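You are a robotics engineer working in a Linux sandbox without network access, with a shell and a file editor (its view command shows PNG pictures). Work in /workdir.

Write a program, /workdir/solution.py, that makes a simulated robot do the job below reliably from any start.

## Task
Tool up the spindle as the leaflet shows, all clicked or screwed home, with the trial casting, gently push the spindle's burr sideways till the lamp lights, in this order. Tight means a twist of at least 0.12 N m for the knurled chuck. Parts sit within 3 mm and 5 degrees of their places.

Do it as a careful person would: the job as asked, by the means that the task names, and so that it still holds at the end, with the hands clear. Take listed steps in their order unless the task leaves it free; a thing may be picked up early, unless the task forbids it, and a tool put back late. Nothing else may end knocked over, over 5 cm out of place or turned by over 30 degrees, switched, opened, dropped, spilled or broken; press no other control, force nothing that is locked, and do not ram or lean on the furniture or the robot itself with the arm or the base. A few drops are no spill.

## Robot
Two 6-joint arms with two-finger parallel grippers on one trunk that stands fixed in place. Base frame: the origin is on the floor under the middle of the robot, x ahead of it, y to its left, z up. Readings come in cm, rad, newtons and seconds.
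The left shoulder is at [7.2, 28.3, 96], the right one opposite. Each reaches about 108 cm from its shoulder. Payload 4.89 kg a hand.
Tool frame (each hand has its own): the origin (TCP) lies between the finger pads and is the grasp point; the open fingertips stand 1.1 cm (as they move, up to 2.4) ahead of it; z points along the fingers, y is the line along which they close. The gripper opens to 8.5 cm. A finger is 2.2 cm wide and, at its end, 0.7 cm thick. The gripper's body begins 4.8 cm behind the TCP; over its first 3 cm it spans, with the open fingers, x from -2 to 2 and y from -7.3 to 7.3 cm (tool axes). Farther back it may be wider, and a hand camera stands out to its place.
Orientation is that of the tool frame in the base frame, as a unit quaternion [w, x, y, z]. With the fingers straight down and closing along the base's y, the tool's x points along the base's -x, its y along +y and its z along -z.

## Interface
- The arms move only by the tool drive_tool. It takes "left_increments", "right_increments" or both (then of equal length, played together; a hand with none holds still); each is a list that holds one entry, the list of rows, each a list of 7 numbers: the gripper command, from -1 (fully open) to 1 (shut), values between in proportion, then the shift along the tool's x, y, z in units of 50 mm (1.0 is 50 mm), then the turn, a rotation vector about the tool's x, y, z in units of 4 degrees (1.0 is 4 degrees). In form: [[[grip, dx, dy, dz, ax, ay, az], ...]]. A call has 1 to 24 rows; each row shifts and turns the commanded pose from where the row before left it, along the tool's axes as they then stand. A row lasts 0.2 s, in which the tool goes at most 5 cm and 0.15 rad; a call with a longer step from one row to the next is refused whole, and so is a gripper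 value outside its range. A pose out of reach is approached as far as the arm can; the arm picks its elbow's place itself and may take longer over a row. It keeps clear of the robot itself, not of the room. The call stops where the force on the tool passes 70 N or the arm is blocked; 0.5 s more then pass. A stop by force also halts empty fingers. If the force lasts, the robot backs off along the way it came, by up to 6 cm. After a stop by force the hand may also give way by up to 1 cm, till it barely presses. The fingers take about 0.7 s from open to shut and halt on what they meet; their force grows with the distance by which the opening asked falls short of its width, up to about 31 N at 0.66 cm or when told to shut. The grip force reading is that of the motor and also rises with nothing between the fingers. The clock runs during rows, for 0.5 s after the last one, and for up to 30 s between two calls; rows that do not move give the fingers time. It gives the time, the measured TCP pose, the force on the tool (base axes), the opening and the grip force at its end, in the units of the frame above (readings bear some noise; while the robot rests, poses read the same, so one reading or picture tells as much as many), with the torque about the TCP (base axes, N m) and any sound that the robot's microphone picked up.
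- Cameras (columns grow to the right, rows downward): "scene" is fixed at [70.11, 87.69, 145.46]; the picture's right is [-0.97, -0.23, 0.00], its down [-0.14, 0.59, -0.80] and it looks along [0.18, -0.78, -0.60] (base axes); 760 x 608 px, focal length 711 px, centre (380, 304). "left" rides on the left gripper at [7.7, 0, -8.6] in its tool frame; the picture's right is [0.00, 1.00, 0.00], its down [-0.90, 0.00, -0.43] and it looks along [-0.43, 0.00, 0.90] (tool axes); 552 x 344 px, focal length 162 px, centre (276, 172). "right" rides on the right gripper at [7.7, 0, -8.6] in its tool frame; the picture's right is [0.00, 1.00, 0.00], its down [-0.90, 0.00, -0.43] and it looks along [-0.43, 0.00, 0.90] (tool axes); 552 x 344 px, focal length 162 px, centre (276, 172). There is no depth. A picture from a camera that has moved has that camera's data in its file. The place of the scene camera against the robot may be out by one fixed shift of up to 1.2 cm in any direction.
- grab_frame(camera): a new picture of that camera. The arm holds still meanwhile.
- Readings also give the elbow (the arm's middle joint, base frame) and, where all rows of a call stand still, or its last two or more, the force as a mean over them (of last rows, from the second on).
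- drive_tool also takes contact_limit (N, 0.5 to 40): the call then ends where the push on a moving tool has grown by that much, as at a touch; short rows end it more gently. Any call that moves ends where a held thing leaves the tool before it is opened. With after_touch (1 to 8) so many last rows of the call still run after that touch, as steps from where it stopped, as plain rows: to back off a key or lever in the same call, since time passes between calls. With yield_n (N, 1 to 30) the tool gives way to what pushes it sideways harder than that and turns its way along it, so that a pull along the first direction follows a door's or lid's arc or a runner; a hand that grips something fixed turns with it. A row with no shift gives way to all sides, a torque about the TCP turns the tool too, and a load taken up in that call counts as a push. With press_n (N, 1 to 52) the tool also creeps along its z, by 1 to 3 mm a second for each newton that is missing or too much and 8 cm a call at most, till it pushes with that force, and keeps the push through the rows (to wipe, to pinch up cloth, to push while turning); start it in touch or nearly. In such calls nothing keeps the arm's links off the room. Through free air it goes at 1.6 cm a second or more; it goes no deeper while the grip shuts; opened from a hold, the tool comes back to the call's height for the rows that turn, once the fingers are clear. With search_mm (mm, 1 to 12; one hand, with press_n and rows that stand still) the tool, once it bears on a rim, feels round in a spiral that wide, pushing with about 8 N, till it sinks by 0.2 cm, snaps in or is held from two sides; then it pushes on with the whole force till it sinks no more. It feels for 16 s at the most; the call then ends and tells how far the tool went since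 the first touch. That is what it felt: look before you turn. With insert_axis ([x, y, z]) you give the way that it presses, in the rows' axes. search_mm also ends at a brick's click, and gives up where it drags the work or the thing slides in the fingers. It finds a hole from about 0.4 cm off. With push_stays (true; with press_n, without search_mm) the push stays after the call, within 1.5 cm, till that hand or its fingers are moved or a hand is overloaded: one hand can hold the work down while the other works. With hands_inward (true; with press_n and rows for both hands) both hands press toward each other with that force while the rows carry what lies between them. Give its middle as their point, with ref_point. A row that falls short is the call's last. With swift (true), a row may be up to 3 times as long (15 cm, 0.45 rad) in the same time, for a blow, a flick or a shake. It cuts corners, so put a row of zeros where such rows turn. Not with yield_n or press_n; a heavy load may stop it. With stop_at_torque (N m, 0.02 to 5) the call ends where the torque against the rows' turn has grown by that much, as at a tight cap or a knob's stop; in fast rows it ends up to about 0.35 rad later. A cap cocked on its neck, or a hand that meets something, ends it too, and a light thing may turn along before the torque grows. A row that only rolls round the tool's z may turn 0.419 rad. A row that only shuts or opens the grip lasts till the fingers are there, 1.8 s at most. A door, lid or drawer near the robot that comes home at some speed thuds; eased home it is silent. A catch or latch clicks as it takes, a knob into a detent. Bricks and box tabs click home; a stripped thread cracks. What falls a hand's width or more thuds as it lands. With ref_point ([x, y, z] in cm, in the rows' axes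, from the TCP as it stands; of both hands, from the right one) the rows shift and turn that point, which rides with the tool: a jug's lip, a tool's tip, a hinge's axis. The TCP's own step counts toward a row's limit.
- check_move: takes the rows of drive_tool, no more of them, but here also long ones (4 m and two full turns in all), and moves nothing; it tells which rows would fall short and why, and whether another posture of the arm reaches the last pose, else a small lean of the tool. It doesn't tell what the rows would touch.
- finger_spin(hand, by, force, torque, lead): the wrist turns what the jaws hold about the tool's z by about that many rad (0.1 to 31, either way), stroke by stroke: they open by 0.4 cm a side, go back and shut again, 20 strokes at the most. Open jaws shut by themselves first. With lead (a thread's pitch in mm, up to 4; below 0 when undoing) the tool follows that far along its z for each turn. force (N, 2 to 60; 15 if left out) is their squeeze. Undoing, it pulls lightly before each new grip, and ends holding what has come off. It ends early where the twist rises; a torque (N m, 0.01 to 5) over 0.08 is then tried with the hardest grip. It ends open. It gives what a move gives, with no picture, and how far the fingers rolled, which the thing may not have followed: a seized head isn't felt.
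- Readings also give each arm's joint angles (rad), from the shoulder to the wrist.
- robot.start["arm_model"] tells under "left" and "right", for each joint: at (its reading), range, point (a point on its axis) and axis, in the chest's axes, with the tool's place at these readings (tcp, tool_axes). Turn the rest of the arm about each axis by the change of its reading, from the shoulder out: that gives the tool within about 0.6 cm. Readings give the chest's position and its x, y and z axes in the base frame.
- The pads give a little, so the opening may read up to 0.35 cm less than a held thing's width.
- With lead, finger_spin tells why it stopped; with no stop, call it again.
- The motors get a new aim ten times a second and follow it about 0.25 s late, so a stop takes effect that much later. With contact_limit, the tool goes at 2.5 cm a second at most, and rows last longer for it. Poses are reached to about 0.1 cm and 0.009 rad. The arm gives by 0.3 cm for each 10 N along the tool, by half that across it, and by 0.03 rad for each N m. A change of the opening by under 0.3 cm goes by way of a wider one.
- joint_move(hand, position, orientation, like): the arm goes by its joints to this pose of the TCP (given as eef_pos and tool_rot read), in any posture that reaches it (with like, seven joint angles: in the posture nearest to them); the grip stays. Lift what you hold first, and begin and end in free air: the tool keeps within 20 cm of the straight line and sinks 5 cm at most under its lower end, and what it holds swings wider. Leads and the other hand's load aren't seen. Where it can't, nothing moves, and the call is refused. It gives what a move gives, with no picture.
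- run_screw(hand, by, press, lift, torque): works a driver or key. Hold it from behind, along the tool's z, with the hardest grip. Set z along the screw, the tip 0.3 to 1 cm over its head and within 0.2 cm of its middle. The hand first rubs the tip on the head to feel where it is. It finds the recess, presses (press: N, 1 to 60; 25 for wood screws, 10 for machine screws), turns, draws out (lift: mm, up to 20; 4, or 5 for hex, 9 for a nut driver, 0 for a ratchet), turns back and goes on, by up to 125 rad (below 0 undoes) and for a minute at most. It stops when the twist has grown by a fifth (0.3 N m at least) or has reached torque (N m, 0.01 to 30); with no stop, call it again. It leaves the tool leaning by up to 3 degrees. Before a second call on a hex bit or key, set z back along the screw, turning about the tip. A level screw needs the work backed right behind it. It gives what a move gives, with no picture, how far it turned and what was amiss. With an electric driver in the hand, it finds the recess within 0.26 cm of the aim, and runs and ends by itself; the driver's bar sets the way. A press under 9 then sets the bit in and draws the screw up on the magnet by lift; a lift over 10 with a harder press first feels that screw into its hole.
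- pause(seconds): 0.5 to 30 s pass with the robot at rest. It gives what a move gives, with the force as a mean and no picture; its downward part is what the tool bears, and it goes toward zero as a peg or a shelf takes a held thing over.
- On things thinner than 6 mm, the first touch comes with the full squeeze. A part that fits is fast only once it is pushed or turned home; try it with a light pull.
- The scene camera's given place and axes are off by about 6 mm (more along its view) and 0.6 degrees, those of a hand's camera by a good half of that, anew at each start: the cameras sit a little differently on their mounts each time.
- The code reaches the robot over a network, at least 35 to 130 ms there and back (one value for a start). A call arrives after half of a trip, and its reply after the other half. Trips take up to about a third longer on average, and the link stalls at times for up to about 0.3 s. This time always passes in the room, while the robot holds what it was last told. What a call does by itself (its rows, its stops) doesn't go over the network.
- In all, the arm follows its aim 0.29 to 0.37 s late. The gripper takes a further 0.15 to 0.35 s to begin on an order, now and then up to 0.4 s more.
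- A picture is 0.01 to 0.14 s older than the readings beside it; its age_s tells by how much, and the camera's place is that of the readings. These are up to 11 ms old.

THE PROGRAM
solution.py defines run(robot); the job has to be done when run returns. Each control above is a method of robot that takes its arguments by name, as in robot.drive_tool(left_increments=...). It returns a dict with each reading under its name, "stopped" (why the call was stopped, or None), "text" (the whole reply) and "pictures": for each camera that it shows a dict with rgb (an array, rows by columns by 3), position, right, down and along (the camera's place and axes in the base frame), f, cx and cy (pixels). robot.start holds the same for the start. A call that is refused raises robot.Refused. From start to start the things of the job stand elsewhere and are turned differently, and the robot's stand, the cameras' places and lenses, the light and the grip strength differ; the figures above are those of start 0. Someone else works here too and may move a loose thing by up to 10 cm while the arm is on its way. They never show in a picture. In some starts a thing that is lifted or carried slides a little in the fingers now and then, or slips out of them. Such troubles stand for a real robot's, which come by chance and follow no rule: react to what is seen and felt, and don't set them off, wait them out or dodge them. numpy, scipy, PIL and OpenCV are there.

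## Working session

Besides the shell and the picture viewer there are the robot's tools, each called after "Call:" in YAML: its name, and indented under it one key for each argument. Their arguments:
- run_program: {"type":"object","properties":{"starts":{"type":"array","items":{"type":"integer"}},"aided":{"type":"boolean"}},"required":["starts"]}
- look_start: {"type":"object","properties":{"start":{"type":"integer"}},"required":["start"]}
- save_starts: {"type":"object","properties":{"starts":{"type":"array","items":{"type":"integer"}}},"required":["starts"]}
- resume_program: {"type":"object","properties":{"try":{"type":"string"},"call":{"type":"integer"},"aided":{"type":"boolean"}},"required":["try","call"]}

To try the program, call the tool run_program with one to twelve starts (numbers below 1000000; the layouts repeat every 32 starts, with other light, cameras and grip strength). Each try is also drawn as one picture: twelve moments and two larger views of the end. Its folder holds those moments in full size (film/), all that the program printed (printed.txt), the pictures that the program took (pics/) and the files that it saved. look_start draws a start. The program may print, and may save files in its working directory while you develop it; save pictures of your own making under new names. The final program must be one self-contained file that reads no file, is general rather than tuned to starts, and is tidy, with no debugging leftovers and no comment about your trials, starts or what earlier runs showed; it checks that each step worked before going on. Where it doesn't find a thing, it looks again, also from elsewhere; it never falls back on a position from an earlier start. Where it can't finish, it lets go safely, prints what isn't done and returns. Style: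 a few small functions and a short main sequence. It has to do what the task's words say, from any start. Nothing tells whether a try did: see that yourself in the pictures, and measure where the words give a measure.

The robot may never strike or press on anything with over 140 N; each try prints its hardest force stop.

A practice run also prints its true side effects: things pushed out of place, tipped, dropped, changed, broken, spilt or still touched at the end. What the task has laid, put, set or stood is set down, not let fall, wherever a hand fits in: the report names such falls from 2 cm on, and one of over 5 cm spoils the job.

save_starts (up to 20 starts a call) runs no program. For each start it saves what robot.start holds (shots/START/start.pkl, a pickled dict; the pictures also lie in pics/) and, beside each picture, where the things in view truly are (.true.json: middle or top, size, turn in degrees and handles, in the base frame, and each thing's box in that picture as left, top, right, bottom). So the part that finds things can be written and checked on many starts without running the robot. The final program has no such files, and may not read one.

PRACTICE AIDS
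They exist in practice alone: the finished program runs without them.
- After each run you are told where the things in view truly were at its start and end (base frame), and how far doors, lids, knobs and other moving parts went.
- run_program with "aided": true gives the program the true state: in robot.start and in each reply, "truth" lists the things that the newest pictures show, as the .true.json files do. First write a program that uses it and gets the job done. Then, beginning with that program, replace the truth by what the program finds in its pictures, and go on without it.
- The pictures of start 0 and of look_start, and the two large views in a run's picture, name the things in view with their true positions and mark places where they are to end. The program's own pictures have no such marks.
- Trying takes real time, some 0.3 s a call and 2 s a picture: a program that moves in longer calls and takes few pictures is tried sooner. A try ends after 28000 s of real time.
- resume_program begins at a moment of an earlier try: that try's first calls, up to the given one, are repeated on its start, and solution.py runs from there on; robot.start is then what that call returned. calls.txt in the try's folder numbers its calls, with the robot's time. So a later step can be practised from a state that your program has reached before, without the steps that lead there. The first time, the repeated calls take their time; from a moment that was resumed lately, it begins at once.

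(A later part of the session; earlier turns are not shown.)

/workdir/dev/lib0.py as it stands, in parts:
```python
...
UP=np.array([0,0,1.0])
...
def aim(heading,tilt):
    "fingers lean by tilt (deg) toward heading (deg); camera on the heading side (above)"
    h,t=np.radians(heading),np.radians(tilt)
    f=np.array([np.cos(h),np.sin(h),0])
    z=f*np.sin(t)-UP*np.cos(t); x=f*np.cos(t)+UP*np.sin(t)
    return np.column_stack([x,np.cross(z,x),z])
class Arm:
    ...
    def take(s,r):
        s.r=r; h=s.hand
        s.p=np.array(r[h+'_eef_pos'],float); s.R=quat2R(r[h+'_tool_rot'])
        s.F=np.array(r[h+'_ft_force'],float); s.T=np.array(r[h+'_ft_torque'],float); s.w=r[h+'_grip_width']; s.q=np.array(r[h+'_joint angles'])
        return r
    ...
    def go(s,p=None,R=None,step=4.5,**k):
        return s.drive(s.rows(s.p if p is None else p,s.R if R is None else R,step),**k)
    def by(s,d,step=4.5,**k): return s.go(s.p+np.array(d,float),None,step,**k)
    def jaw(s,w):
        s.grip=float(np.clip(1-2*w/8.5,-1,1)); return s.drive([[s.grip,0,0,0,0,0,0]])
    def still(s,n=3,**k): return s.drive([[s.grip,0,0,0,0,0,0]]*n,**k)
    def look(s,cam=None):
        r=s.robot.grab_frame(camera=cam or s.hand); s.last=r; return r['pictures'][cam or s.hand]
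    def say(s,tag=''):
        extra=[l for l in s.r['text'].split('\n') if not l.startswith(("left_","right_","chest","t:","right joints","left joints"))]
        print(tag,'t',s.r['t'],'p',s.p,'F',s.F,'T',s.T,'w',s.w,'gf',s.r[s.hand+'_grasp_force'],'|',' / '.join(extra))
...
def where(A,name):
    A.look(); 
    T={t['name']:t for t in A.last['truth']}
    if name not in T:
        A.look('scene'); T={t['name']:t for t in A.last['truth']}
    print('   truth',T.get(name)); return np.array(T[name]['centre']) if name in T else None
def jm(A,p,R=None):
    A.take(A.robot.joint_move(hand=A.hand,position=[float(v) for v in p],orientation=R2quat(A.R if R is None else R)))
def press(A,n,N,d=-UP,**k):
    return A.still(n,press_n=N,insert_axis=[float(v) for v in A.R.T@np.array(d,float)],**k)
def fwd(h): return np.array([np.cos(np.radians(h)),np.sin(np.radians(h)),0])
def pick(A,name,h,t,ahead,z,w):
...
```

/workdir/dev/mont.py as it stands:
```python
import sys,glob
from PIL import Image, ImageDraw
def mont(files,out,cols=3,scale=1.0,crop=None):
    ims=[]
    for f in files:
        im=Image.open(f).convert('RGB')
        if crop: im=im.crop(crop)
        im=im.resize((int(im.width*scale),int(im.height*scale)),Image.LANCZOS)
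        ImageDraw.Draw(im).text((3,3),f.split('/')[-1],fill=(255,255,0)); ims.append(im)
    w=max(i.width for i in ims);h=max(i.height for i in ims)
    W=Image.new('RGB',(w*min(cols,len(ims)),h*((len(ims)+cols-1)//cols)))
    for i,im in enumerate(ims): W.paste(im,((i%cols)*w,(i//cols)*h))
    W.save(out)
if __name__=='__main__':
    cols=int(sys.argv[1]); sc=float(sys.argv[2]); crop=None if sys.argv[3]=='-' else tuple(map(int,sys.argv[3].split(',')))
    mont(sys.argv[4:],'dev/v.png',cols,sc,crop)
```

```bash
cd /workdir; cat >> dev/lib0.py <<'E'
def center(A,name,S,z):
    for i in range(2):
        c=where(A,name); d=np.array(S)-c; d[2]=0
        p=A.p+d; p[2]=z; jm(A,p)
    A.say('centered')
E
cat > dev/e7.py <<'E'
def run(robot):
    A=Arm(robot,'right'); A.grip=1.0; A.say('start')
    R=aim(70,45); f=fwd(70); S=np.array([75,8,0.])
    for i in range(4):
        r=press(A,8,4); A.say('press')
        if 'snap' in r['text']: break
    A.still(3); A.say('still')
    A.jaw(7); A.say('open'); A.by([0,0,14]); A.say('up'); where(A,'rubber boot')
    off=pick(A,'clamp ring',40,45,0.55,76.25,7.2)
    A.by([0,0,18]); A.go(S-off*f+UP*97,R); jm(A,S-off*f+UP*96,R); A.say('hover')
    center(A,'clamp ring',S,96)
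    A.by([0,0,-6],step=1,contact_limit=4); A.say('down'); center(A,'clamp ring',S,89.5)
    for i in range(5):
        press(A,8,4); A.say('press')
        if A.F[2]>2.5: break
    where(A,'clamp ring')
    for N in (4,8,12,16):
        r=press(A,8,N); A.say('press %d'%N)
        if 'snap' in r['text']: break
    where(A,'clamp ring')
    A.jaw(7.5); A.say('open'); A.by([0,0,14]); A.say('up'); where(A,'clamp ring')
    off=pick(A,'knurled chuck',70,45,0.55,76.5,4.5)
    A.by([0,0,18]); A.go(S-off*f+UP*97,R); jm(A,S-off*f+UP*96,R); center(A,'knurled chuck',S,95.7)
    for i in range(6):
        press(A,6,3); A.say('press')
        if A.F[2]>2: break
    where(A,'knurled chuck')
    press(A,8,6); A.say('press 6')
    where(A,'knurled chuck')
E
cat dev/lib0.py dev/e7.py > solution.py
```

```text
(no output)
```

Call:
resume_program:
  try: "runs/007_start1"
  call: 52
  aided: true

```text
start 1: the program ran to its end; ended at 149 s after 72 calls; force stops 0; side effects: ts chuck is still touched; picture: runs/010_start1/film.png
truly, at the start (base frame, cm): rubber boot middle [75.3, -12.7, 75.6], turned 40.0 degrees; clamp ring middle [95.4, -8.4, 74.5], turned -51.0 degrees; knurled chuck middle [66.3, -28.7, 75.6], turned -77.0 degrees; round burr middle [74.2, -25.1, 76.4], turned -161.0 degrees; trial casting middle [74.0, 26.6, 76.3], turned 179.0 degrees; test spindle middle [75.0, 8.0, 79.4], turned -90.0 degrees; test spindle nose middle [75.0, 8.0, 88.5], turned to 0.0 degrees (shut -4.0, open 4.0); barrel burr middle [86.5, -25.0, 76.8], turned -90.0 degrees; test spindle gimbal middle [75.0, 8.0, 84.6], turned to 0.0 degrees (shut -4.0, open 4.0); tapered burr middle [86.5, -17.0, 76.9], turned -90.0 degrees
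truly, at the end (base frame, cm): rubber boot middle [75.0, 8.0, 85.5], turned 40.0 degrees; clamp ring middle [75.0, 8.0, 84.5], turned -21.0 degrees; knurled chuck middle [75.0, 8.0, 94.1], turned -75.0 degrees; trial casting middle [74.0, 26.6, 76.3], turned 179.0 degrees; test spindle middle [75.0, 8.0, 79.4], turned -90.0 degrees; test spindle nose middle [75.0, 8.0, 88.5], turned to -0.0 degrees (shut -4.0, open 4.0); leaflet middle [112.6, 25.9, 87.3], turned -100.0 degrees
truly, parts that move: test spindle nose turns from -4 (shut) to 4 (open) degrees: 0 at the start, 0 to 0 on the way, -0 at the end; test spindle gimbal turns from -4 (shut) to 4 (open) degrees: 0 at the start, 0 to 0 on the way, 0 at the end
 p [74.8   7.47 86.16] F [-0.6 -0.4  3.8] T [-0.03 -0.1   0.  ] w 5.87 gf 34.5 | 
press 8 t 113.6 p [74.8   7.47 86.16] F [-1.3 -0.1  9.4] T [-0.02 -0.07 -0.06] w 5.87 gf 34.4 | 
press 12 t 116.0 p [74.79  7.46 86.16] F [-0.8  0.2  9.8] T [ 0.02 -0.02 -0.01] w 5.87 gf 34.3 | 
press 16 t 118.3 p [74.79  7.46 86.15] F [-1.9  0.2 14.2] T [ 0.06 -0.02 -0.04] w 5.87 gf 34.9 | 
   truth {'name': 'clamp ring', 'centre': [75.0, 8.0, 84.5], 'size': [5.9, 5.9, 1.1], 'yaw': -21.0, 'tilt': 0, 'foot_top_z': [83.9, 85.0]}
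open t 120.7 p [74.79  7.46 86.15] F [ 0.1 -0.1  0. ] T [0.   0.01 0.  ] w 7.57 gf 0.0 | 
up t 122.2 p [75.05  7.41 99.39] F [-0.1 -0.1  0.5] T [ 0.01 -0.01 -0.01] w 7.57 gf 0.0 | 
   truth {'name': 'clamp ring', 'centre': [75.0, 8.0, 84.5], 'size': [5.9, 5.9, 1.1], 'yaw': -21.0, 'tilt': 0, 'foot_top_z': [83.9, 85.0]}
   truth {'name': 'knurled chuck', 'centre': [66.3, -28.7, 75.6], 'size': [2.4, 2.4, 3.2], 'yaw': -77.0, 'tilt': 0, 'foot_top_z': [74.0, 77.2]}
   truth {'name': 'knurled chuck', 'centre': [66.3, -28.7, 75.6], 'size': [2.4, 2.4, 3.2], 'yaw': -77.0, 'tilt': 0, 'foot_top_z': [74.0, 77.2]}
down t 132.0 p [ 66.12 -29.21  76.46] F [-0.1  0.1 -0.7] T [0.   0.03 0.  ] w 4.46 gf 0.1 | 
shut t 134.1 p [ 66.12 -29.21  76.49] F [0.5 0.8 1.9] T [-0.01 -0.02 -0.01] w 2.37 gf 35.1 | 
lift t 135.2 p [ 65.99 -29.21  79.48] F [-0.7 -0.1  0. ] T [0.01 0.02 0.03] w 2.37 gf 35.4 | 
   truth {'name': 'knurled chuck', 'centre': [66.2, -28.7, 78.6], 'size': [2.4, 2.4, 3.2], 'yaw': -76.0, 'tilt': 0, 'foot_top_z': [77.0, 80.2]}
   truth {'name': 'knurled chuck', 'centre': [75.0, 7.9, 95.0], 'size': [2.4, 2.4, 3.2], 'yaw': -75.0, 'tilt': 3, 'foot_top_z': [93.3, 96.7]}
   truth {'name': 'knurled chuck', 'centre': [74.9, 8.0, 94.7], 'size': [2.4, 2.4, 3.2], 'yaw': -75.0, 'tilt': 3, 'foot_top_z': [93.0, 96.4]}
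centered t 142.6 p [74.84  7.56 95.76] F [ 0.3 -0.1 -1.1] T [ 0.   -0.04  0.01] w 2.37 gf 35.0 | 
press t 144.6 p [74.83  7.6  95.07] F [-0.5 -0.3  1.5] T [ 0.05 -0.04  0.03] w 2.37 gf 34.5 | 
press t 146.5 p [74.83  7.6  95.07] F [ 0.8 -0.3  2.8] T [ 0.06 -0.06  0.  ] w 2.37 gf 34.9 | 
   truth {'name': 'knurled chuck', 'centre': [75.0, 8.0, 94.1], 'size': [2.4, 2.4, 3.2], 'yaw': -75.0, 'tilt': 0, 'foot_top_z': [92.5, 95.7]}
press 6 t 149.0 p [74.82  7.58 95.07] F [-0.1 -0.3  5.2] T [ 0.07 -0.04 -0.07] w 2.37 gf 34.7 | 
   truth {'name': 'knurled chuck', 'centre': [75.0, 8.0, 94.1], 'size': [2.4, 2.4, 3.2], 'yaw': -75.0, 'tilt': 0, 'foot_top_z': [92.5, 95.7]}
```

```bash
cd /workdir; d=$(ls -d runs/0* | tail -1); echo $d; cut -c1-160 $d/printed.txt | sed "s/'size': \[[^]]*\], //; s/'name': //" | head -32; tail -1 $d/calls.txt
```

```text
runs/010_start1
start t 67.0 p [74.81  7.6  87.95] F [-0.7  1.5 -0.2] T [0.02 0.01 0.01] w 5.22 gf 34.4 | taken
press t 69.4 p [74.8   7.59 86.59] F [-0.5  0.7 -0.4] T [0.01 0.02 0.01] w 5.22 gf 35.1 | 
press t 71.8 p [74.84  7.55 86.18] F [-0.6  0.7  3.7] T [ 0.01  0.04 -0.04] w 5.22 gf 35.2 | heard: snap
still t 73.2 p [74.84  7.55 86.19] F [0.5 0.4 3.6] T [-0.03  0.16  0.  ] w 5.22 gf 35.3 | 
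open t 75.0 p [74.84  7.55 86.18] F [0.3 0.  0.1] T [ 0.04 -0.02 -0.02] w 7.01 gf 0.0 | 
up t 76.5 p [ 74.73   7.38 100.13] F [-0.2  0.  -0.6] T [ 0.01  0.02 -0.01] w 7.01 gf 0.1 | 
   truth {'rubber boot', 'centre': [75.0, 8.0, 85.5], 'yaw': 40.0, 'tilt': 0, 'foot_top_z': [83.9, 87.1]}
   truth {'clamp ring', 'centre': [95.4, -8.4, 74.5], 'yaw': -51.0, 'tilt': 0, 'foot_top_z': [74.0, 75.1]}
   truth {'clamp ring', 'centre': [95.4, -8.4, 74.5], 'yaw': -51.0, 'tilt': 0, 'foot_top_z': [74.0, 75.1]}
down t 86.1 p [95.07 -8.86 76.22] F [-1.1  0.3 -0.5] T [-0.02 -0.02  0.02] w 7.2 gf 0.1 | 
shut t 88.2 p [95.06 -8.86 76.26] F [ 0.  -0.5 -0.9] T [ 0.02 -0.04  0.04] w 5.87 gf 34.5 | 
lift t 89.3 p [95.14 -9.   79.39] F [-0.5  0.8  0.1] T [-0.01 -0.03  0.02] w 5.87 gf 35.0 | 
   truth {'clamp ring', 'centre': [95.6, -8.6, 77.7], 'yaw': -51.0, 'tilt': 0, 'foot_top_z': [77.2, 78.3]}
hover t 94.1 p [74.77  7.45 96.04] F [ 1.   0.2 -1.1] T [-0.02 -0.02 -0.02] w 5.87 gf 34.0 | 
   truth {'clamp ring', 'centre': [75.0, 8.0, 94.3], 'yaw': -21.0, 'tilt': 0, 'foot_top_z': [93.7, 94.9]}
   truth {'clamp ring', 'centre': [75.0, 8.0, 94.3], 'yaw': -21.0, 'tilt': 0, 'foot_top_z': [93.7, 94.9]}
centered t 96.3 p [74.76  7.45 96.03] F [0.8 0.1 0.2] T [-0.02 -0.02 -0.01] w 5.87 gf 34.7 | 
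down t 99.5 p [74.64  7.26 90.18] F [ 0.7  0.6 -1.1] T [-0.01  0.02 -0.01] w 5.87 gf 34.5 | 
   truth {'clamp ring', 'centre': [74.8, 7.8, 88.4], 'yaw': -21.0, 'tilt': 0, 'foot_top_z': [87.9, 89.0]}
   truth {'clamp ring', 'centre': [75.0, 8.0, 87.8], 'yaw': -21.0, 'tilt': 0, 'foot_top_z': [87.3, 88.4]}
centered t 101.7 p [74.79  7.46 89.54] F [ 0.4 -0.2 -0.5] T [0.   0.02 0.  ] w 5.87 gf 34.3 | 
press t 104.0 p [74.82  7.44 88.17] F [-0.9  0.7 -0.5] T [ 0.03  0.   -0.01] w 5.87 gf 34.4 | 
press t 106.4 p [74.81  7.47 86.78] F [ 0.1 -0.6 -0.6] T [ 0.02 -0.01  0.  ] w 5.87 gf 34.7 | 
press t 108.8 p [74.8   7.47 86.16] F [-0.3 -0.3  3.4] T [-0.07 -0.11 -0.02] w 5.87 gf 34.4 | heard: snap
   truth {'clamp ring', 'centre': [75.0, 8.0, 84.5], 'yaw': -21.0, 'tilt': 0, 'foot_top_z': [83.9, 85.0]}
press 4 t 111.2 p [74.8   7.47 86.16] F [-0.6 -0.4  3.8] T [-0.03 -0.1   0.  ] w 5.87 gf 34.5 | 
press 8 t 113.6 p [74.8   7.47 86.16] F [-1.3 -0.1  9.4] T [-0.02 -0.07 -0.06] w 5.87 gf 34.4 | 
press 12 t 116.0 p [74.79  7.46 86.16] F [-0.8  0.2  9.8] T [ 0.02 -0.02 -0.01] w 5.87 gf 34.3 | 
press 16 t 118.3 p [74.79  7.46 86.15] F [-1.9  0.2 14.2] T [ 0.06 -0.02 -0.04] w 5.87 gf 34.9 | 
   truth {'clamp ring', 'centre': [75.0, 8.0, 84.5], 'yaw': -21.0, 'tilt': 0, 'foot_top_z': [83.9, 85.0]}
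open t 120.7 p [74.79  7.46 86.15] F [ 0.1 -0.1  0. ] T [0.   0.01 0.  ] w 7.57 gf 0.0 | 
up t 122.2 p [75.05  7.41 99.39] F [-0.1 -0.1  0.5] T [ 0.01 -0.01 -0.01] w 7.57 gf 0.0 | 
124 149.1 s grab_frame
```

```bash
cd /workdir; cat > dev/e8.py <<'E'
def run(robot):
    A=Arm(robot,'right'); A.grip=1.0; A.say('start')
    R=aim(70,45); f=fwd(70); S=np.array([75,8,0.])
    A.jaw(4.5); A.say('open'); A.by([0,0,6]); where(A,'knurled chuck')
    A.go(S+UP*102,aim(180,0)); jm(A,S+UP*99); A.look(); print(A.q)
    jm(A,S+UP*94.6); A.say('at'); A.look()
    for i in range(3):
        r=A.take(robot.finger_spin(hand='right',by=20,force=15,torque=0.16,lead=1.25)); A.say('spin'); print(A.q); where(A,'knurled chuck')
E
cat dev/lib0.py dev/e8.py > solution.py
```

```text
(no output)
```

Call:
resume_program:
  try: "runs/010_start1"
  call: 124
  aided: true

```text
start 1: the program ran to its end; ended at 282 s after 14 calls; force stops 0; side effects: none; picture: runs/011_start1/film.png
truly, at the start (base frame, cm): rubber boot middle [75.3, -12.7, 75.6], turned 40.0 degrees; clamp ring middle [95.4, -8.4, 74.5], turned -51.0 degrees; knurled chuck middle [66.3, -28.7, 75.6], turned -77.0 degrees; round burr middle [74.2, -25.1, 76.4], turned -161.0 degrees; trial casting middle [74.0, 26.6, 76.3], turned 179.0 degrees; test spindle middle [75.0, 8.0, 79.4], turned -90.0 degrees; test spindle nose middle [75.0, 8.0, 88.5], turned to 0.0 degrees (shut -4.0, open 4.0); barrel burr middle [86.5, -25.0, 76.8], turned -90.0 degrees; test spindle gimbal middle [75.0, 8.0, 84.6], turned to 0.0 degrees (shut -4.0, open 4.0); tapered burr middle [86.5, -17.0, 76.9], turned -90.0 degrees
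truly, at the end (base frame, cm): rubber boot middle [75.0, 8.0, 85.5], turned 40.0 degrees; clamp ring middle [75.0, 8.0, 84.5], turned -21.0 degrees; knurled chuck middle [75.0, 8.0, 93.5], turned -71.0 degrees; round burr middle [74.2, -25.1, 76.4], turned -161.0 degrees; trial casting middle [74.0, 26.6, 76.3], turned 179.0 degrees; test spindle middle [75.0, 8.0, 79.4], turned -90.0 degrees; test spindle nose middle [75.0, 8.0, 88.5], turned to -0.0 degrees (shut -4.0, open 4.0); leaflet middle [112.6, 25.9, 87.3], turned -100.0 degrees
truly, parts that move: test spindle nose turns from -4 (shut) to 4 (open) degrees: 0 at the start, -0.1 to 0 on the way, -0 at the end; test spindle gimbal turns from -4 (shut) to 4 (open) degrees: 0 at the start, 0 to 0.2 on the way, 0.2 at the end
start t 147.6 p [74.84  7.6  95.16] F [0.7 0.5 4.5] T [ 0.03 -0.03 -0.03] w 2.34 gf 34.8 | taken
open t 149.4 p [74.85  7.6  95.15] F [0.3 0.1 0.6] T [0.04 0.02 0.02] w 4.47 gf 0.1 | 
   truth {'name': 'knurled chuck', 'centre': [75.0, 8.0, 94.1], 'size': [2.4, 2.4, 3.2], 'yaw': -74.0, 'tilt': 0, 'foot_top_z': [92.5, 95.7]}
[0.47 0.97 0.   0.51 1.48 1.57 0.47]
at t 156.8 p [75.    7.98 94.66] F [ 0.5 -0.2 -0.7] T [-0.01  0.01 -0.03] w 4.47 gf 0.1 | 
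spin t 222.2 p [75.02  8.03 94.23] F [-0.3  0.3  0.9] T [0.01 0.03 0.  ] w 3.55 gf 0.0 | fingers rolled: 17.802 / strokes: 7
[0.47 0.96 0.   0.67 1.64 1.57 2.56]
   truth {'name': 'knurled chuck', 'centre': [75.0, 8.0, 93.7], 'size': [2.4, 2.4, 3.2], 'yaw': -15.0, 'tilt': 0, 'foot_top_z': [92.1, 95.3]}
spin t 268.6 p [74.99  8.05 94.1 ] F [0.3 0.6 1. ] T [ 0.01 -0.01  0.  ] w 3.55 gf 0.0 | fingers rolled: 7.069 / strokes: 5 / stopped: the twist at the wrist rose to the torque asked for
[ 0.47  0.96  0.    0.67  1.64  1.57 -0.66]
   truth {'name': 'knurled chuck', 'centre': [75.0, 8.0, 93.5], 'size': [2.4, 2.4, 3.2], 'yaw': -71.0, 'tilt': 0, 'foot_top_z': [91.9, 95.1]}
spin t 281.4 p [75.02  8.03 94.11] F [ 0.3 -0.4  0.6] T [-0.01  0.02  0.01] w 3.55 gf 0.1 | fingers rolled: 0.0 / strokes: 2 / stopped: the twist at the wrist rose to the torque asked for
[ 0.47  0.96  0.    0.67  1.64  1.57 -0.64]
   truth {'name': 'knurled chuck', 'centre': [75.0, 8.0, 93.5], 'size': [2.4, 2.4, 3.2], 'yaw': -71.0, 'tilt': 0, 'foot_top_z': [91.9, 95.1]}
```

```bash
cd /workdir; d=$(ls -d runs/0* | tail -1); echo $d; tail -12 $d/calls.txt | tr '\n' ';';  python3 dev/mont.py 3 2.5 170,100,380,300 $(ls $d/pics/*right.png | tail -6)
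```

```text
runs/011_start1
127 150.7 s grab_frame;128 154.5 s drive_tool;129 155.6 s joint_move;130 155.7 s grab_frame;131 156.8 s joint_move;132 156.9 s grab_frame;133 222.2 s finger_spin;134 222.3 s grab_frame;135 268.6 s finger_spin;136 268.6 s grab_frame;137 281.4 s finger_spin;138 281.4 s grab_frame;
```

View /workdir/dev/v.png

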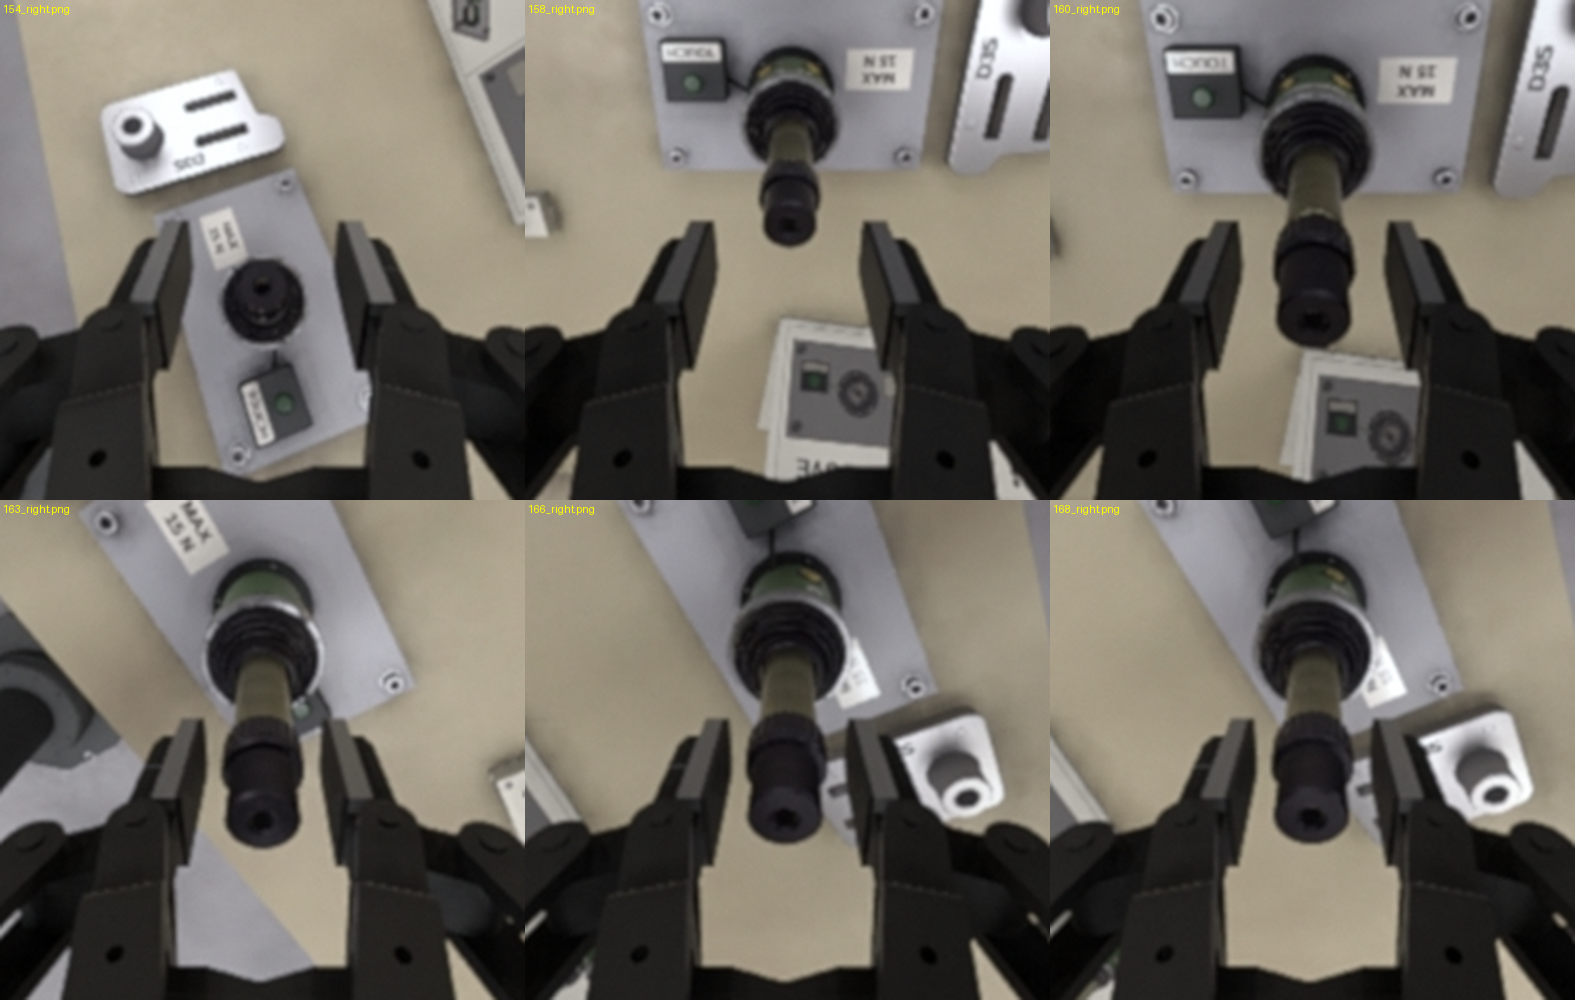

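```bash
cd /workdir; cat > dev/e9.py <<'E'
def run(robot):
    A=Arm(robot,'right'); A.grip=1-2*3.5/8.5
    S=np.array([75,8,0.])
    A.by([0,0,8])
    A.go([70,-10,100],aim(60,60)); A.go(S-fwd(60)*4+UP*92,aim(60,85)); A.look(); A.go(S-fwd(60)*4+UP*85,aim(60,85)); A.look();  A.go([70,-10,100],aim(60,60))
    c=np.array([74.2,-25.1,0])
    A.go(c-fwd(60)*4+UP*90,aim(60,60)); c=where(A,'round burr'); c[2]=0
    A.go(c-fwd(60)*4+UP*78,aim(60,60)); A.look()
    A.go(c-fwd(60)*4+UP*90); R=aim(180,0); A.go(c+UP*90,R); A.go(c+UP*84,R); c=where(A,'round burr'); c[2]=0
    jm(A,c+UP*82,R); A.look(); jm(A,c+UP*79.8,R); A.look(); A.jaw(0); A.say('shut'); where(A,'round burr')
    A.by([0,0,4]); where(A,'round burr')
    A.go(c+UP*103); A.go(S+UP*103); jm(A,S+UP*101.5,R); center(A,'round burr',S,101.3)
    for i in range(8):
        r=press(A,6,3); A.say('press')
        if A.F[2]>2: break
    where(A,'round burr')
    for N in (4,6,9,12):
        r=press(A,8,N); A.say('press %d'%N)
        if 'heard' in r['text']: break
    where(A,'round burr')
    A.jaw(4); A.say('open'); A.by([0,0,4]); where(A,'round burr')
E
cat dev/lib0.py dev/e9.py > solution.py
```

```text
(no output)
```

Call:
resume_program:
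  try: "runs/011_start1"
  call: 138
  aided: true

```text
start 1: the program ran to its end; ended at 324 s after 39 calls; force stops 0; side effects: none; picture: runs/012_start1/film.png
truly, at the start (base frame, cm): rubber boot middle [75.3, -12.7, 75.6], turned 40.0 degrees; clamp ring middle [95.4, -8.4, 74.5], turned -51.0 degrees; knurled chuck middle [66.3, -28.7, 75.6], turned -77.0 degrees; round burr middle [74.2, -25.1, 76.4], turned -161.0 degrees; trial casting middle [74.0, 26.6, 76.3], turned 179.0 degrees; test spindle middle [75.0, 8.0, 79.4], turned -90.0 degrees; test spindle nose middle [75.0, 8.0, 88.5], turned to 0.0 degrees (shut -4.0, open 4.0); barrel burr middle [86.5, -25.0, 76.8], turned -90.0 degrees; test spindle gimbal middle [75.0, 8.0, 84.6], turned to 0.0 degrees (shut -4.0, open 4.0); tapered burr middle [86.5, -17.0, 76.9], turned -90.0 degrees
truly, at the end (base frame, cm): rubber boot middle [75.0, 8.0, 85.5], turned 40.0 degrees; clamp ring middle [75.0, 8.0, 84.5], turned -21.0 degrees; knurled chuck middle [75.0, 8.0, 93.5], turned -72.0 degrees; round burr middle [75.0, 8.0, 95.7], turned -161.0 degrees; trial casting middle [74.0, 26.6, 76.3], turned 179.0 degrees; test spindle middle [75.0, 8.0, 79.4], turned -90.0 degrees; test spindle nose middle [75.0, 8.0, 88.5], turned to -0.0 degrees (shut -4.0, open 4.0); tapered burr middle [86.5, -17.0, 76.9], turned -90.0 degrees; barrel burr middle [86.5, -25.0, 76.8], turned -90.0 degrees
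truly, parts that move: test spindle nose turns from -4 (shut) to 4 (open) degrees: 0 at the start, -0.1 to 0 on the way, -0 at the end; test spindle gimbal turns from -4 (shut) to 4 (open) degrees: 0 at the start, 0 to 0 on the way, 0 at the end
   truth {'name': 'round burr', 'centre': [74.2, -25.1, 76.4], 'size': [1.6, 1.6, 4.8], 'yaw': -161.0, 'tilt': 0, 'foot_top_z': [74.0, 78.7]}
   truth {'name': 'round burr', 'centre': [74.2, -25.1, 76.4], 'size': [1.6, 1.6, 4.8], 'yaw': -161.0, 'tilt': 0, 'foot_top_z': [74.0, 78.7]}
shut t 304.3 p [ 74.23 -25.11  79.8 ] F [0.3 0.1 0.4] T [0.02 0.   0.01] w 1.62 gf 34.9 | 
   truth {'name': 'round burr', 'centre': [74.2, -25.1, 76.4], 'size': [1.6, 1.6, 4.8], 'yaw': -161.0, 'tilt': 0, 'foot_top_z': [74.0, 78.8]}
   truth {'name': 'round burr', 'centre': [74.3, -24.8, 80.5], 'size': [1.6, 1.6, 4.8], 'yaw': -161.0, 'tilt': 0, 'foot_top_z': [78.1, 82.9]}
   truth {'name': 'round burr', 'centre': [74.9, 8.0, 98.1], 'size': [1.6, 1.6, 4.8], 'yaw': -161.0, 'tilt': 0, 'foot_top_z': [95.7, 100.5]}
   truth {'name': 'round burr', 'centre': [75.0, 8.1, 97.9], 'size': [1.6, 1.6, 4.8], 'yaw': -161.0, 'tilt': 0, 'foot_top_z': [95.5, 100.2]}
centered t 312.8 p [ 75.01   8.02 101.29] F [-0.3 -0.5 -0.1] T [ 0.   -0.04  0.02] w 1.62 gf 34.7 | 
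press t 314.8 p [ 75.01   8.04 100.53] F [ 1.  -0.7  0.2] T [-0.04 -0.01  0.04] w 1.62 gf 34.5 | 
press t 316.8 p [75.03  8.02 99.8 ] F [ 0.1  0.1 -0.9] T [-0.02  0.    0.  ] w 1.62 gf 35.0 | 
press t 318.7 p [75.04  8.   99.21] F [-0.4 -0.1  2.3] T [-0.02 -0.03  0.  ] w 1.62 gf 34.3 | 
   truth {'name': 'round burr', 'centre': [75.0, 8.0, 95.8], 'size': [1.6, 1.6, 4.8], 'yaw': -161.0, 'tilt': 0, 'foot_top_z': [93.4, 98.2]}
press 4 t 321.2 p [75.02  7.98 99.12] F [ 0.  -0.9  3.3] T [-0.04  0.    0.05] w 1.62 gf 34.2 | heard: snap
   truth {'name': 'round burr', 'centre': [75.0, 8.0, 95.7], 'size': [1.6, 1.6, 4.8], 'yaw': -161.0, 'tilt': 0, 'foot_top_z': [93.3, 98.1]}
open t 322.9 p [75.02  8.   98.99] F [-0.9  0.3 -0.7] T [ 0.    0.   -0.03] w 3.98 gf 0.1 | 
   truth {'name': 'round burr', 'centre': [75.0, 8.0, 95.7], 'size': [1.6, 1.6, 4.8], 'yaw': -161.0, 'tilt': 0, 'foot_top_z': [93.3, 98.1]}
```

```bash
cd /workdir; d=$(ls -d runs/0* | tail -1); echo $d; tail -1 $d/calls.txt; cut -c1-160 $d/printed.txt | sed "s/'size': \[[^]]*\], //; s/'name': //" | head -8; ls $d/pics/*right.png | tail -15 | xargs -n1 basename | tr '\n' ' '; python3 dev/mont.py 4 2 170,60,380,270 $(ls $d/pics/*right.png | tail -14 | sed -n '1,2p;4p;6,14p')
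```

```text
runs/012_start1
177 323.9 s grab_frame
   truth {'round burr', 'centre': [74.2, -25.1, 76.4], 'yaw': -161.0, 'tilt': 0, 'foot_top_z': [74.0, 78.7]}
   truth {'round burr', 'centre': [74.2, -25.1, 76.4], 'yaw': -161.0, 'tilt': 0, 'foot_top_z': [74.0, 78.7]}
shut t 304.3 p [ 74.23 -25.11  79.8 ] F [0.3 0.1 0.4] T [0.02 0.   0.01] w 1.62 gf 34.9 | 
   truth {'round burr', 'centre': [74.2, -25.1, 76.4], 'yaw': -161.0, 'tilt': 0, 'foot_top_z': [74.0, 78.8]}
   truth {'round burr', 'centre': [74.3, -24.8, 80.5], 'yaw': -161.0, 'tilt': 0, 'foot_top_z': [78.1, 82.9]}
   truth {'round burr', 'centre': [74.9, 8.0, 98.1], 'yaw': -161.0, 'tilt': 0, 'foot_top_z': [95.7, 100.5]}
   truth {'round burr', 'centre': [75.0, 8.1, 97.9], 'yaw': -161.0, 'tilt': 0, 'foot_top_z': [95.5, 100.2]}
centered t 312.8 p [ 75.01   8.02 101.29] F [-0.3 -0.5 -0.1] T [ 0.   -0.04  0.02] w 1.62 gf 34.7 | 
170_right.png 175_right.png 177_right.png 180_right.png 182_right.png 186_right.png 189_right.png 191_right.png 193_right.png 195_right.png 199_right.png 201_right.png 207_right.png 209_right.png 212_right.png 
```

View /workdir/dev/v.png

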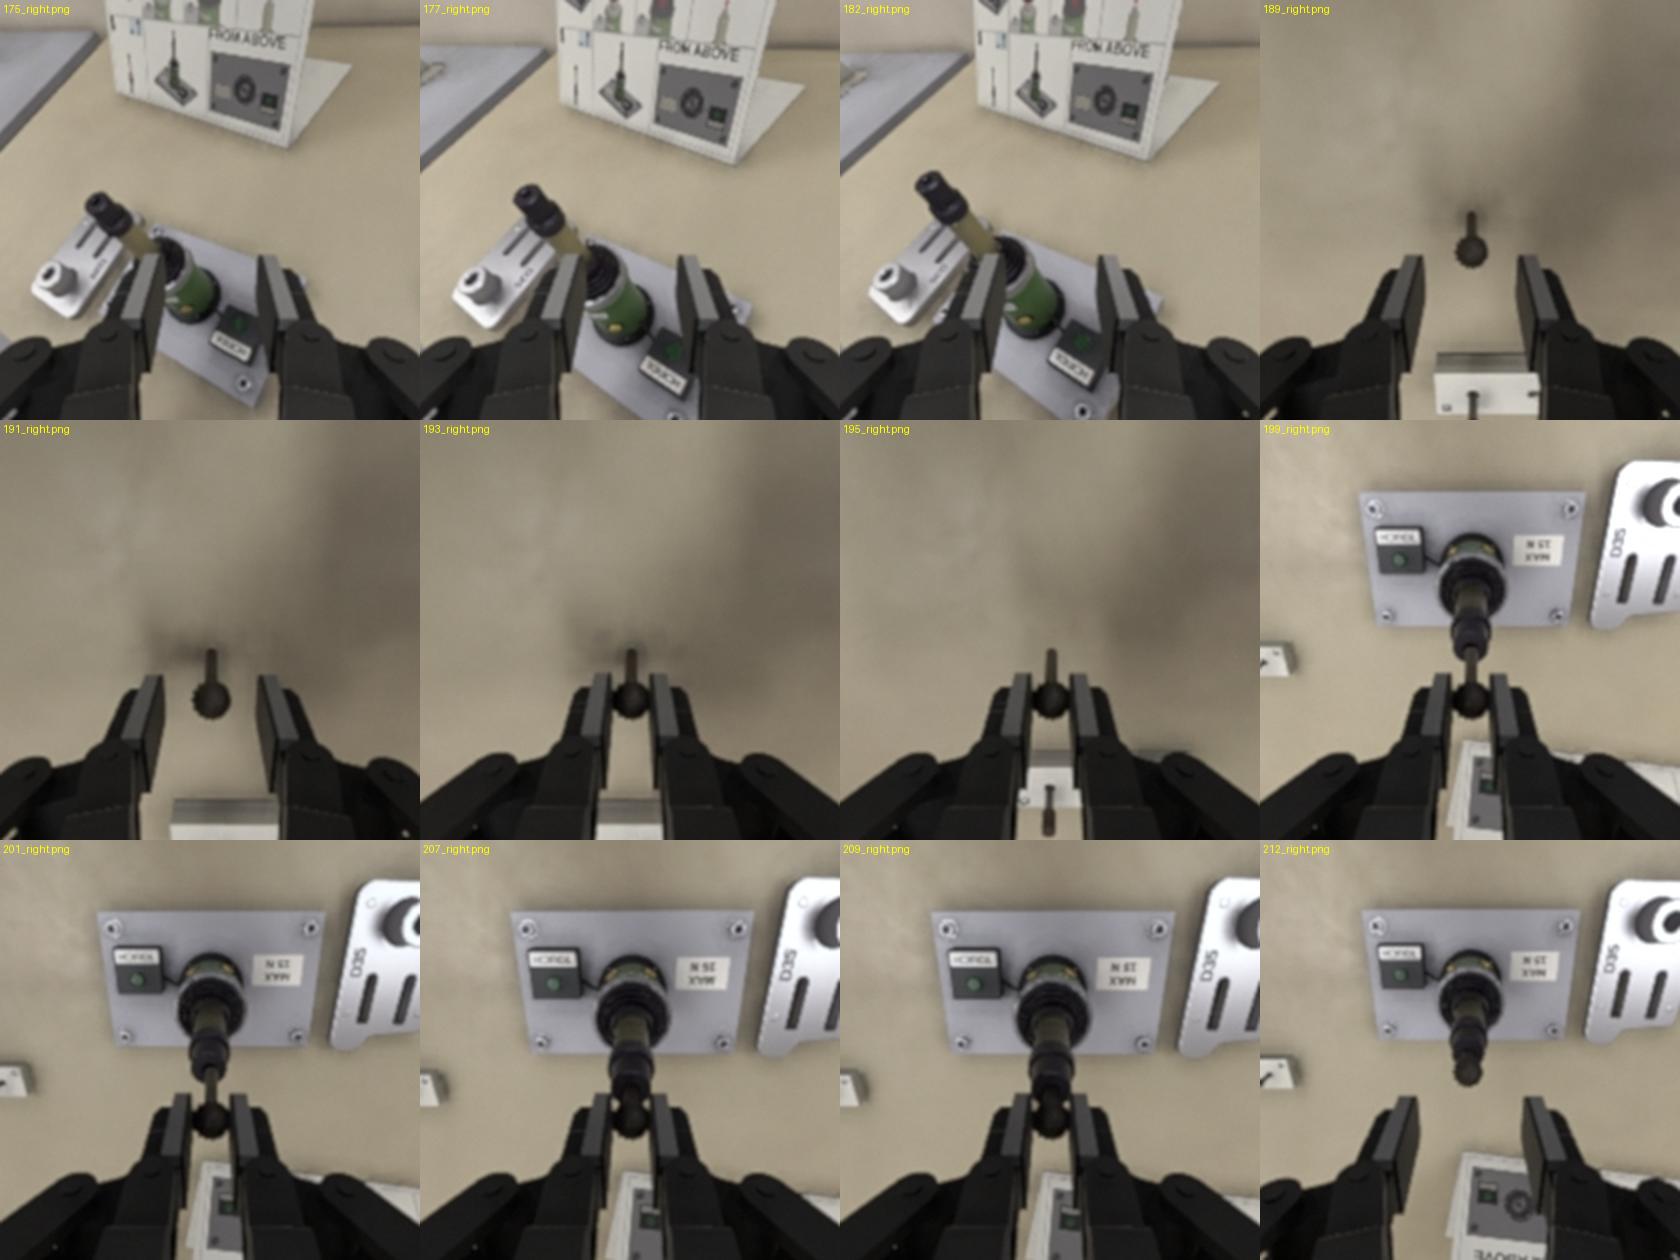

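```bash
cd /workdir; cat > dev/e10.py <<'E'
def run(robot):
    A=Arm(robot,'right'); A.grip=-1
    S=np.array([75,8,0.])
    A.by([0,0,4]); A.go([70,-15,103]); A.go([70,-15,103],aim(120,20)); A.go([72,-8,100],aim(80,60)); A.go(S-fwd(80)*5+UP*92,aim(80,85)); A.say('side'); A.look()
    A.go(S-fwd(80)*5+UP*84,aim(80,85)); A.look(); A.go([73,-8,95],aim(80,50)); A.look()
    L=Arm(robot,'left'); L.take(A.r); L.grip=-1
    R=aim(180,0); b=np.array([69,26.7,0])
    L.go(b+UP*100,R); L.go(b+UP*100,aim(-90,45)); L.go(b+[4,0,88],aim(-90,45)); L.look(); L.go(b+[4,10,80],aim(-90,60)); L.look(); L.go(b+[4,10,100],aim(-90,45)); L.go(b+UP*100,R)
    L.go(b+UP*85,R); c=where(L,'trial casting'); jm(L,b+UP*80,R); L.look(); jm(L,b+UP*77.8,R); L.take(robot.pause(seconds=1)); L.say('tare')
    L.jaw(0); L.say('shut'); L.by([0,0,3],step=1); L.still(4); L.say('lift'); where(L,'trial casting')
    L.go(b+UP*100.5); L.go(S+[0,7.3,100.5]); jm(L,S+[0,6.8,100.5],R); L.still(5); L.say('ready'); where(L,'trial casting'); A.look()
    for i in range(12):
        jm(L,L.p+[0,-0.15,0],R); L.still(4); L.say('push'); A.look(); print([ (t['name'],t['now']) for t in A.last['truth'] if 'now' in t])
        if L.F[1]>9: break
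    L.look(); L.look('scene')
    L.by([0,3,0],step=1); L.say('back'); A.look()
E
cat dev/lib0.py dev/e10.py > solution.py
```

```text
(no output)
```

Call:
resume_program:
  try: "runs/012_start1"
  call: 177
  aided: true

```text
start 1: the program ran to its end; ended at 402 s after 74 calls; force stops 0; side effects: none; picture: runs/013_start1/film.png
truly, at the start (base frame, cm): rubber boot middle [75.3, -12.7, 75.6], turned 40.0 degrees; clamp ring middle [95.4, -8.4, 74.5], turned -51.0 degrees; knurled chuck middle [66.3, -28.7, 75.6], turned -77.0 degrees; round burr middle [74.2, -25.1, 76.4], turned -161.0 degrees; trial casting middle [74.0, 26.6, 76.3], turned 179.0 degrees; test spindle middle [75.0, 8.0, 79.4], turned -90.0 degrees; test spindle nose middle [75.0, 8.0, 88.5], turned to 0.0 degrees (shut -4.0, open 4.0); barrel burr middle [86.5, -25.0, 76.8], turned -90.0 degrees; test spindle gimbal middle [75.0, 8.0, 84.6], turned to 0.0 degrees (shut -4.0, open 4.0); tapered burr middle [86.5, -17.0, 76.9], turned -90.0 degrees
truly, at the end (base frame, cm): rubber boot middle [75.0, 8.0, 85.5], turned 40.0 degrees; clamp ring middle [75.0, 8.0, 84.5], turned -21.0 degrees; knurled chuck middle [75.0, 8.0, 93.5], turned -72.0 degrees; round burr middle [75.0, 8.0, 95.7], turned -161.0 degrees; trial casting middle [76.6, 17.1, 93.0], turned -173.0 degrees; test spindle middle [75.0, 8.0, 79.4], turned -90.0 degrees; test spindle nose middle [75.0, 8.0, 88.5], turned to -0.0 degrees (shut -4.0, open 4.0); tapered burr middle [86.5, -17.0, 76.9], turned -90.0 degrees; barrel burr middle [86.5, -25.0, 76.8], turned -90.0 degrees; leaflet middle [112.6, 25.9, 87.3], turned -100.0 degrees
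truly, parts that move: test spindle nose turns from -4 (shut) to 4 (open) degrees: 0 at the start, -0.1 to 0.1 on the way, -0 at the end; test spindle gimbal turns from -4 (shut) to 4 (open) degrees: 0 at the start, 0 to 0 on the way, 0 at the end
far: 1
shut t 358.6 p [68.95 26.7  77.86] F [-1.3 -0.3  3.9] T [ 0.47  0.08 -0.11] w 4.1 gf 34.9 | stops so far: 1
lift t 361.7 p [69.03 26.69 80.69] F [ 0.   0.8 -6.4] T [0.02 0.23 0.  ] w 4.1 gf 34.4 | stops so far: 1
   truth {'name': 'trial casting', 'centre': [74.1, 26.6, 78.8], 'size': [17.0, 10.0, 4.6], 'yaw': 179.0, 'tilt': 4, 'foot_top_z': [75.9, 81.7], 'handles': [[69.1, 26.7, 80.2]]}
ready t 367.7 p [ 74.99  14.81 100.46] F [ 0.8  0.  -6.4] T [ 0.01 -0.03 -0.01] w 3.79 gf 34.5 | stops so far: 1
   truth {'name': 'trial casting', 'centre': [76.4, 15.0, 93.0], 'size': [17.0, 10.0, 4.6], 'yaw': -173.0, 'tilt': 71, 'foot_top_z': [84.0, 101.9], 'handles': [[75.8, 14.8, 98.0]]}
push t 370.4 p [ 74.99  14.7  100.47] F [ 0.6  2.2 -6.9] T [ 0.14 -0.08  0.02] w 3.79 gf 35.5 | stops so far: 1
[('test spindle nose', -0.0)]
push t 373.1 p [ 75.02  14.61 100.45] F [ 0.2  2.2 -6.9] T [ 0.16 -0.03  0.03] w 3.79 gf 34.6 | stops so far: 1
[('test spindle nose', -0.0)]
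push t 375.8 p [ 74.99  14.5  100.49] F [ 0.6  1.7 -6.1] T [ 0.21 -0.03  0.05] w 3.79 gf 35.0 | stops so far: 1
[('test spindle nose', -0.0)]
push t 378.4 p [ 75.    14.36 100.48] F [ 1.1  0.9 -5.9] T [ 0.   -0.08  0.03] w 3.79 gf 35.0 | stops so far: 1
[('test spindle nose', -0.0)]
push t 381.1 p [ 75.02  14.24 100.46] F [-0.2  0.3 -6.5] T [ 0.08 -0.07  0.01] w 3.79 gf 34.4 | stops so far: 1
[('test spindle nose', -0.0)]
push t 383.7 p [ 75.05  14.13 100.48] F [-0.5  0.9 -6.5] T [ 0.06 -0.11  0.02] w 3.79 gf 35.2 | stops so far: 1
[('test spindle nose', -0.0)]
push t 386.5 p [ 75.06  13.99 100.49] F [ 0.1  1.3 -6.1] T [ 0.08 -0.12  0.03] w 3.79 gf 34.6 | stops so far: 1
[('test spindle nose', -0.0)]
push t 389.1 p [ 75.07  13.92 100.5 ] F [ 0.   1.7 -6.3] T [ 0.18 -0.05  0.06] w 3.79 gf 34.8 | stops so far: 1
[('test spindle nose', 0.0)]
push t 391.8 p [ 75.08  13.86 100.52] F [ 0.   2.1 -6.4] T [ 0.21 -0.09  0.04] w 3.79 gf 34.7 | stops so far: 1
[('test spindle nose', 0.0)]
push t 394.4 p [ 75.08  13.85 100.51] F [-0.4  2.5 -5.8] T [ 0.23 -0.1   0.01] w 3.79 gf 34.8 | stops so far: 1
[('test spindle nose', 0.0)]
push t 397.1 p [ 75.08  13.85 100.51] F [ 0.2  2.9 -6.2] T [ 0.27 -0.04  0.05] w 3.79 gf 35.0 | stops so far: 1
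[('test spindle nose', 0.0)]
push t 399.7 p [ 75.08  13.85 100.51] F [ 0.2  2.7 -6.2] T [ 0.22 -0.05  0.  ] w 3.79 gf 34.8 | stops so far: 1
[('test spindle nose', 0.0)]
back t 401.6 p [ 74.95  16.86 100.47] F [-0.7 -0.5 -7.1] T [0.01 0.03 0.  ] w 3.79 gf 35.2 | stops so far: 1
```

```bash
cd /workdir; d=$(ls -d runs/0* | tail -1); echo $d; tail -1 $d/calls.txt; cut -c1-200 $d/printed.txt | sed "s/'size': \[[^]]*\], //; s/'name': //" | head -12; ls $d/pics/*.png | tail -26 | xargs -n1 basename | tr '\n' ' '
```

```text
runs/013_start1
251 401.8 s grab_frame
side t 334.2 p [74.63  3.08 91.9 ] F [-0.1  1.   0.1] T [ 0.   -0.01 -0.04] w 8.55 gf 0.0 | 
   truth {'trial casting', 'centre': [74.0, 26.6, 76.3], 'yaw': 179.0, 'tilt': 0, 'foot_top_z': [74.0, 78.6], 'handles': [[69.0, 26.7, 77.4]]}
tare t 356.1 p [68.96 26.71 77.83] F [ 0.  -0.1  0.1] T [-0.01 -0.01  0.  ] w 8.53 gf 0.1 | stops so far: 1
shut t 358.6 p [68.95 26.7  77.86] F [-1.3 -0.3  3.9] T [ 0.47  0.08 -0.11] w 4.1 gf 34.9 | stops so far: 1
lift t 361.7 p [69.03 26.69 80.69] F [ 0.   0.8 -6.4] T [0.02 0.23 0.  ] w 4.1 gf 34.4 | stops so far: 1
   truth {'trial casting', 'centre': [74.1, 26.6, 78.8], 'yaw': 179.0, 'tilt': 4, 'foot_top_z': [75.9, 81.7], 'handles': [[69.1, 26.7, 80.2]]}
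ready t 367.7 p [ 74.99  14.81 100.46] F [ 0.8  0.  -6.4] T [ 0.01 -0.03 -0.01] w 3.79 gf 34.5 | stops so far: 1
   truth {'trial casting', 'centre': [76.4, 15.0, 93.0], 'yaw': -173.0, 'tilt': 71, 'foot_top_z': [84.0, 101.9], 'handles': [[75.8, 14.8, 98.0]]}
push t 370.4 p [ 74.99  14.7  100.47] F [ 0.6  2.2 -6.9] T [ 0.14 -0.08  0.02] w 3.79 gf 35.5 | stops so far: 1
[('test spindle nose', -0.0)]
push t 373.1 p [ 75.02  14.61 100.45] F [ 0.2  2.2 -6.9] T [ 0.16 -0.03  0.03] w 3.79 gf 34.6 | stops so far: 1
[('test spindle nose', -0.0)]
213_right.png 219_right.png 222_right.png 224_right.png 228_left.png 230_left.png 234_left.png 237_left.png 243_left.png 248_left.png 249_right.png 252_right.png 256_right.png 259_right.png 262_right.png 265_right.png 268_right.png 271_right.png 274_right.png 277_right.png 281_right.png 284_right.png 287_right.png 288_left.png 289_scene.png 291_right.png 
```

```bash
cd /workdir; d=runs/013_start1; sed -n '186,202p' $d/calls.txt | tr '\n' ';'; python3 dev/mont.py 4 1.6 140,20,410,300 $d/pics/{219_right,222_right,224_right,228_left,230_left,237_left,243_left,287_right}.png
```

```text
186 337.3 s drive_tool;187 337.4 s grab_frame;188 339.2 s drive_tool;189 342.6 s drive_tool;190 343.9 s drive_tool;191 344.0 s grab_frame;192 345.4 s drive_tool;193 345.5 s grab_frame;194 347.3 s drive_tool;195 350.6 s drive_tool;196 352.2 s drive_tool;197 352.3 s grab_frame;198 353.4 s joint_move;199 353.5 s grab_frame;200 354.5 s joint_move;201 356.1 s pause;202 358.6 s drive_tool;
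```

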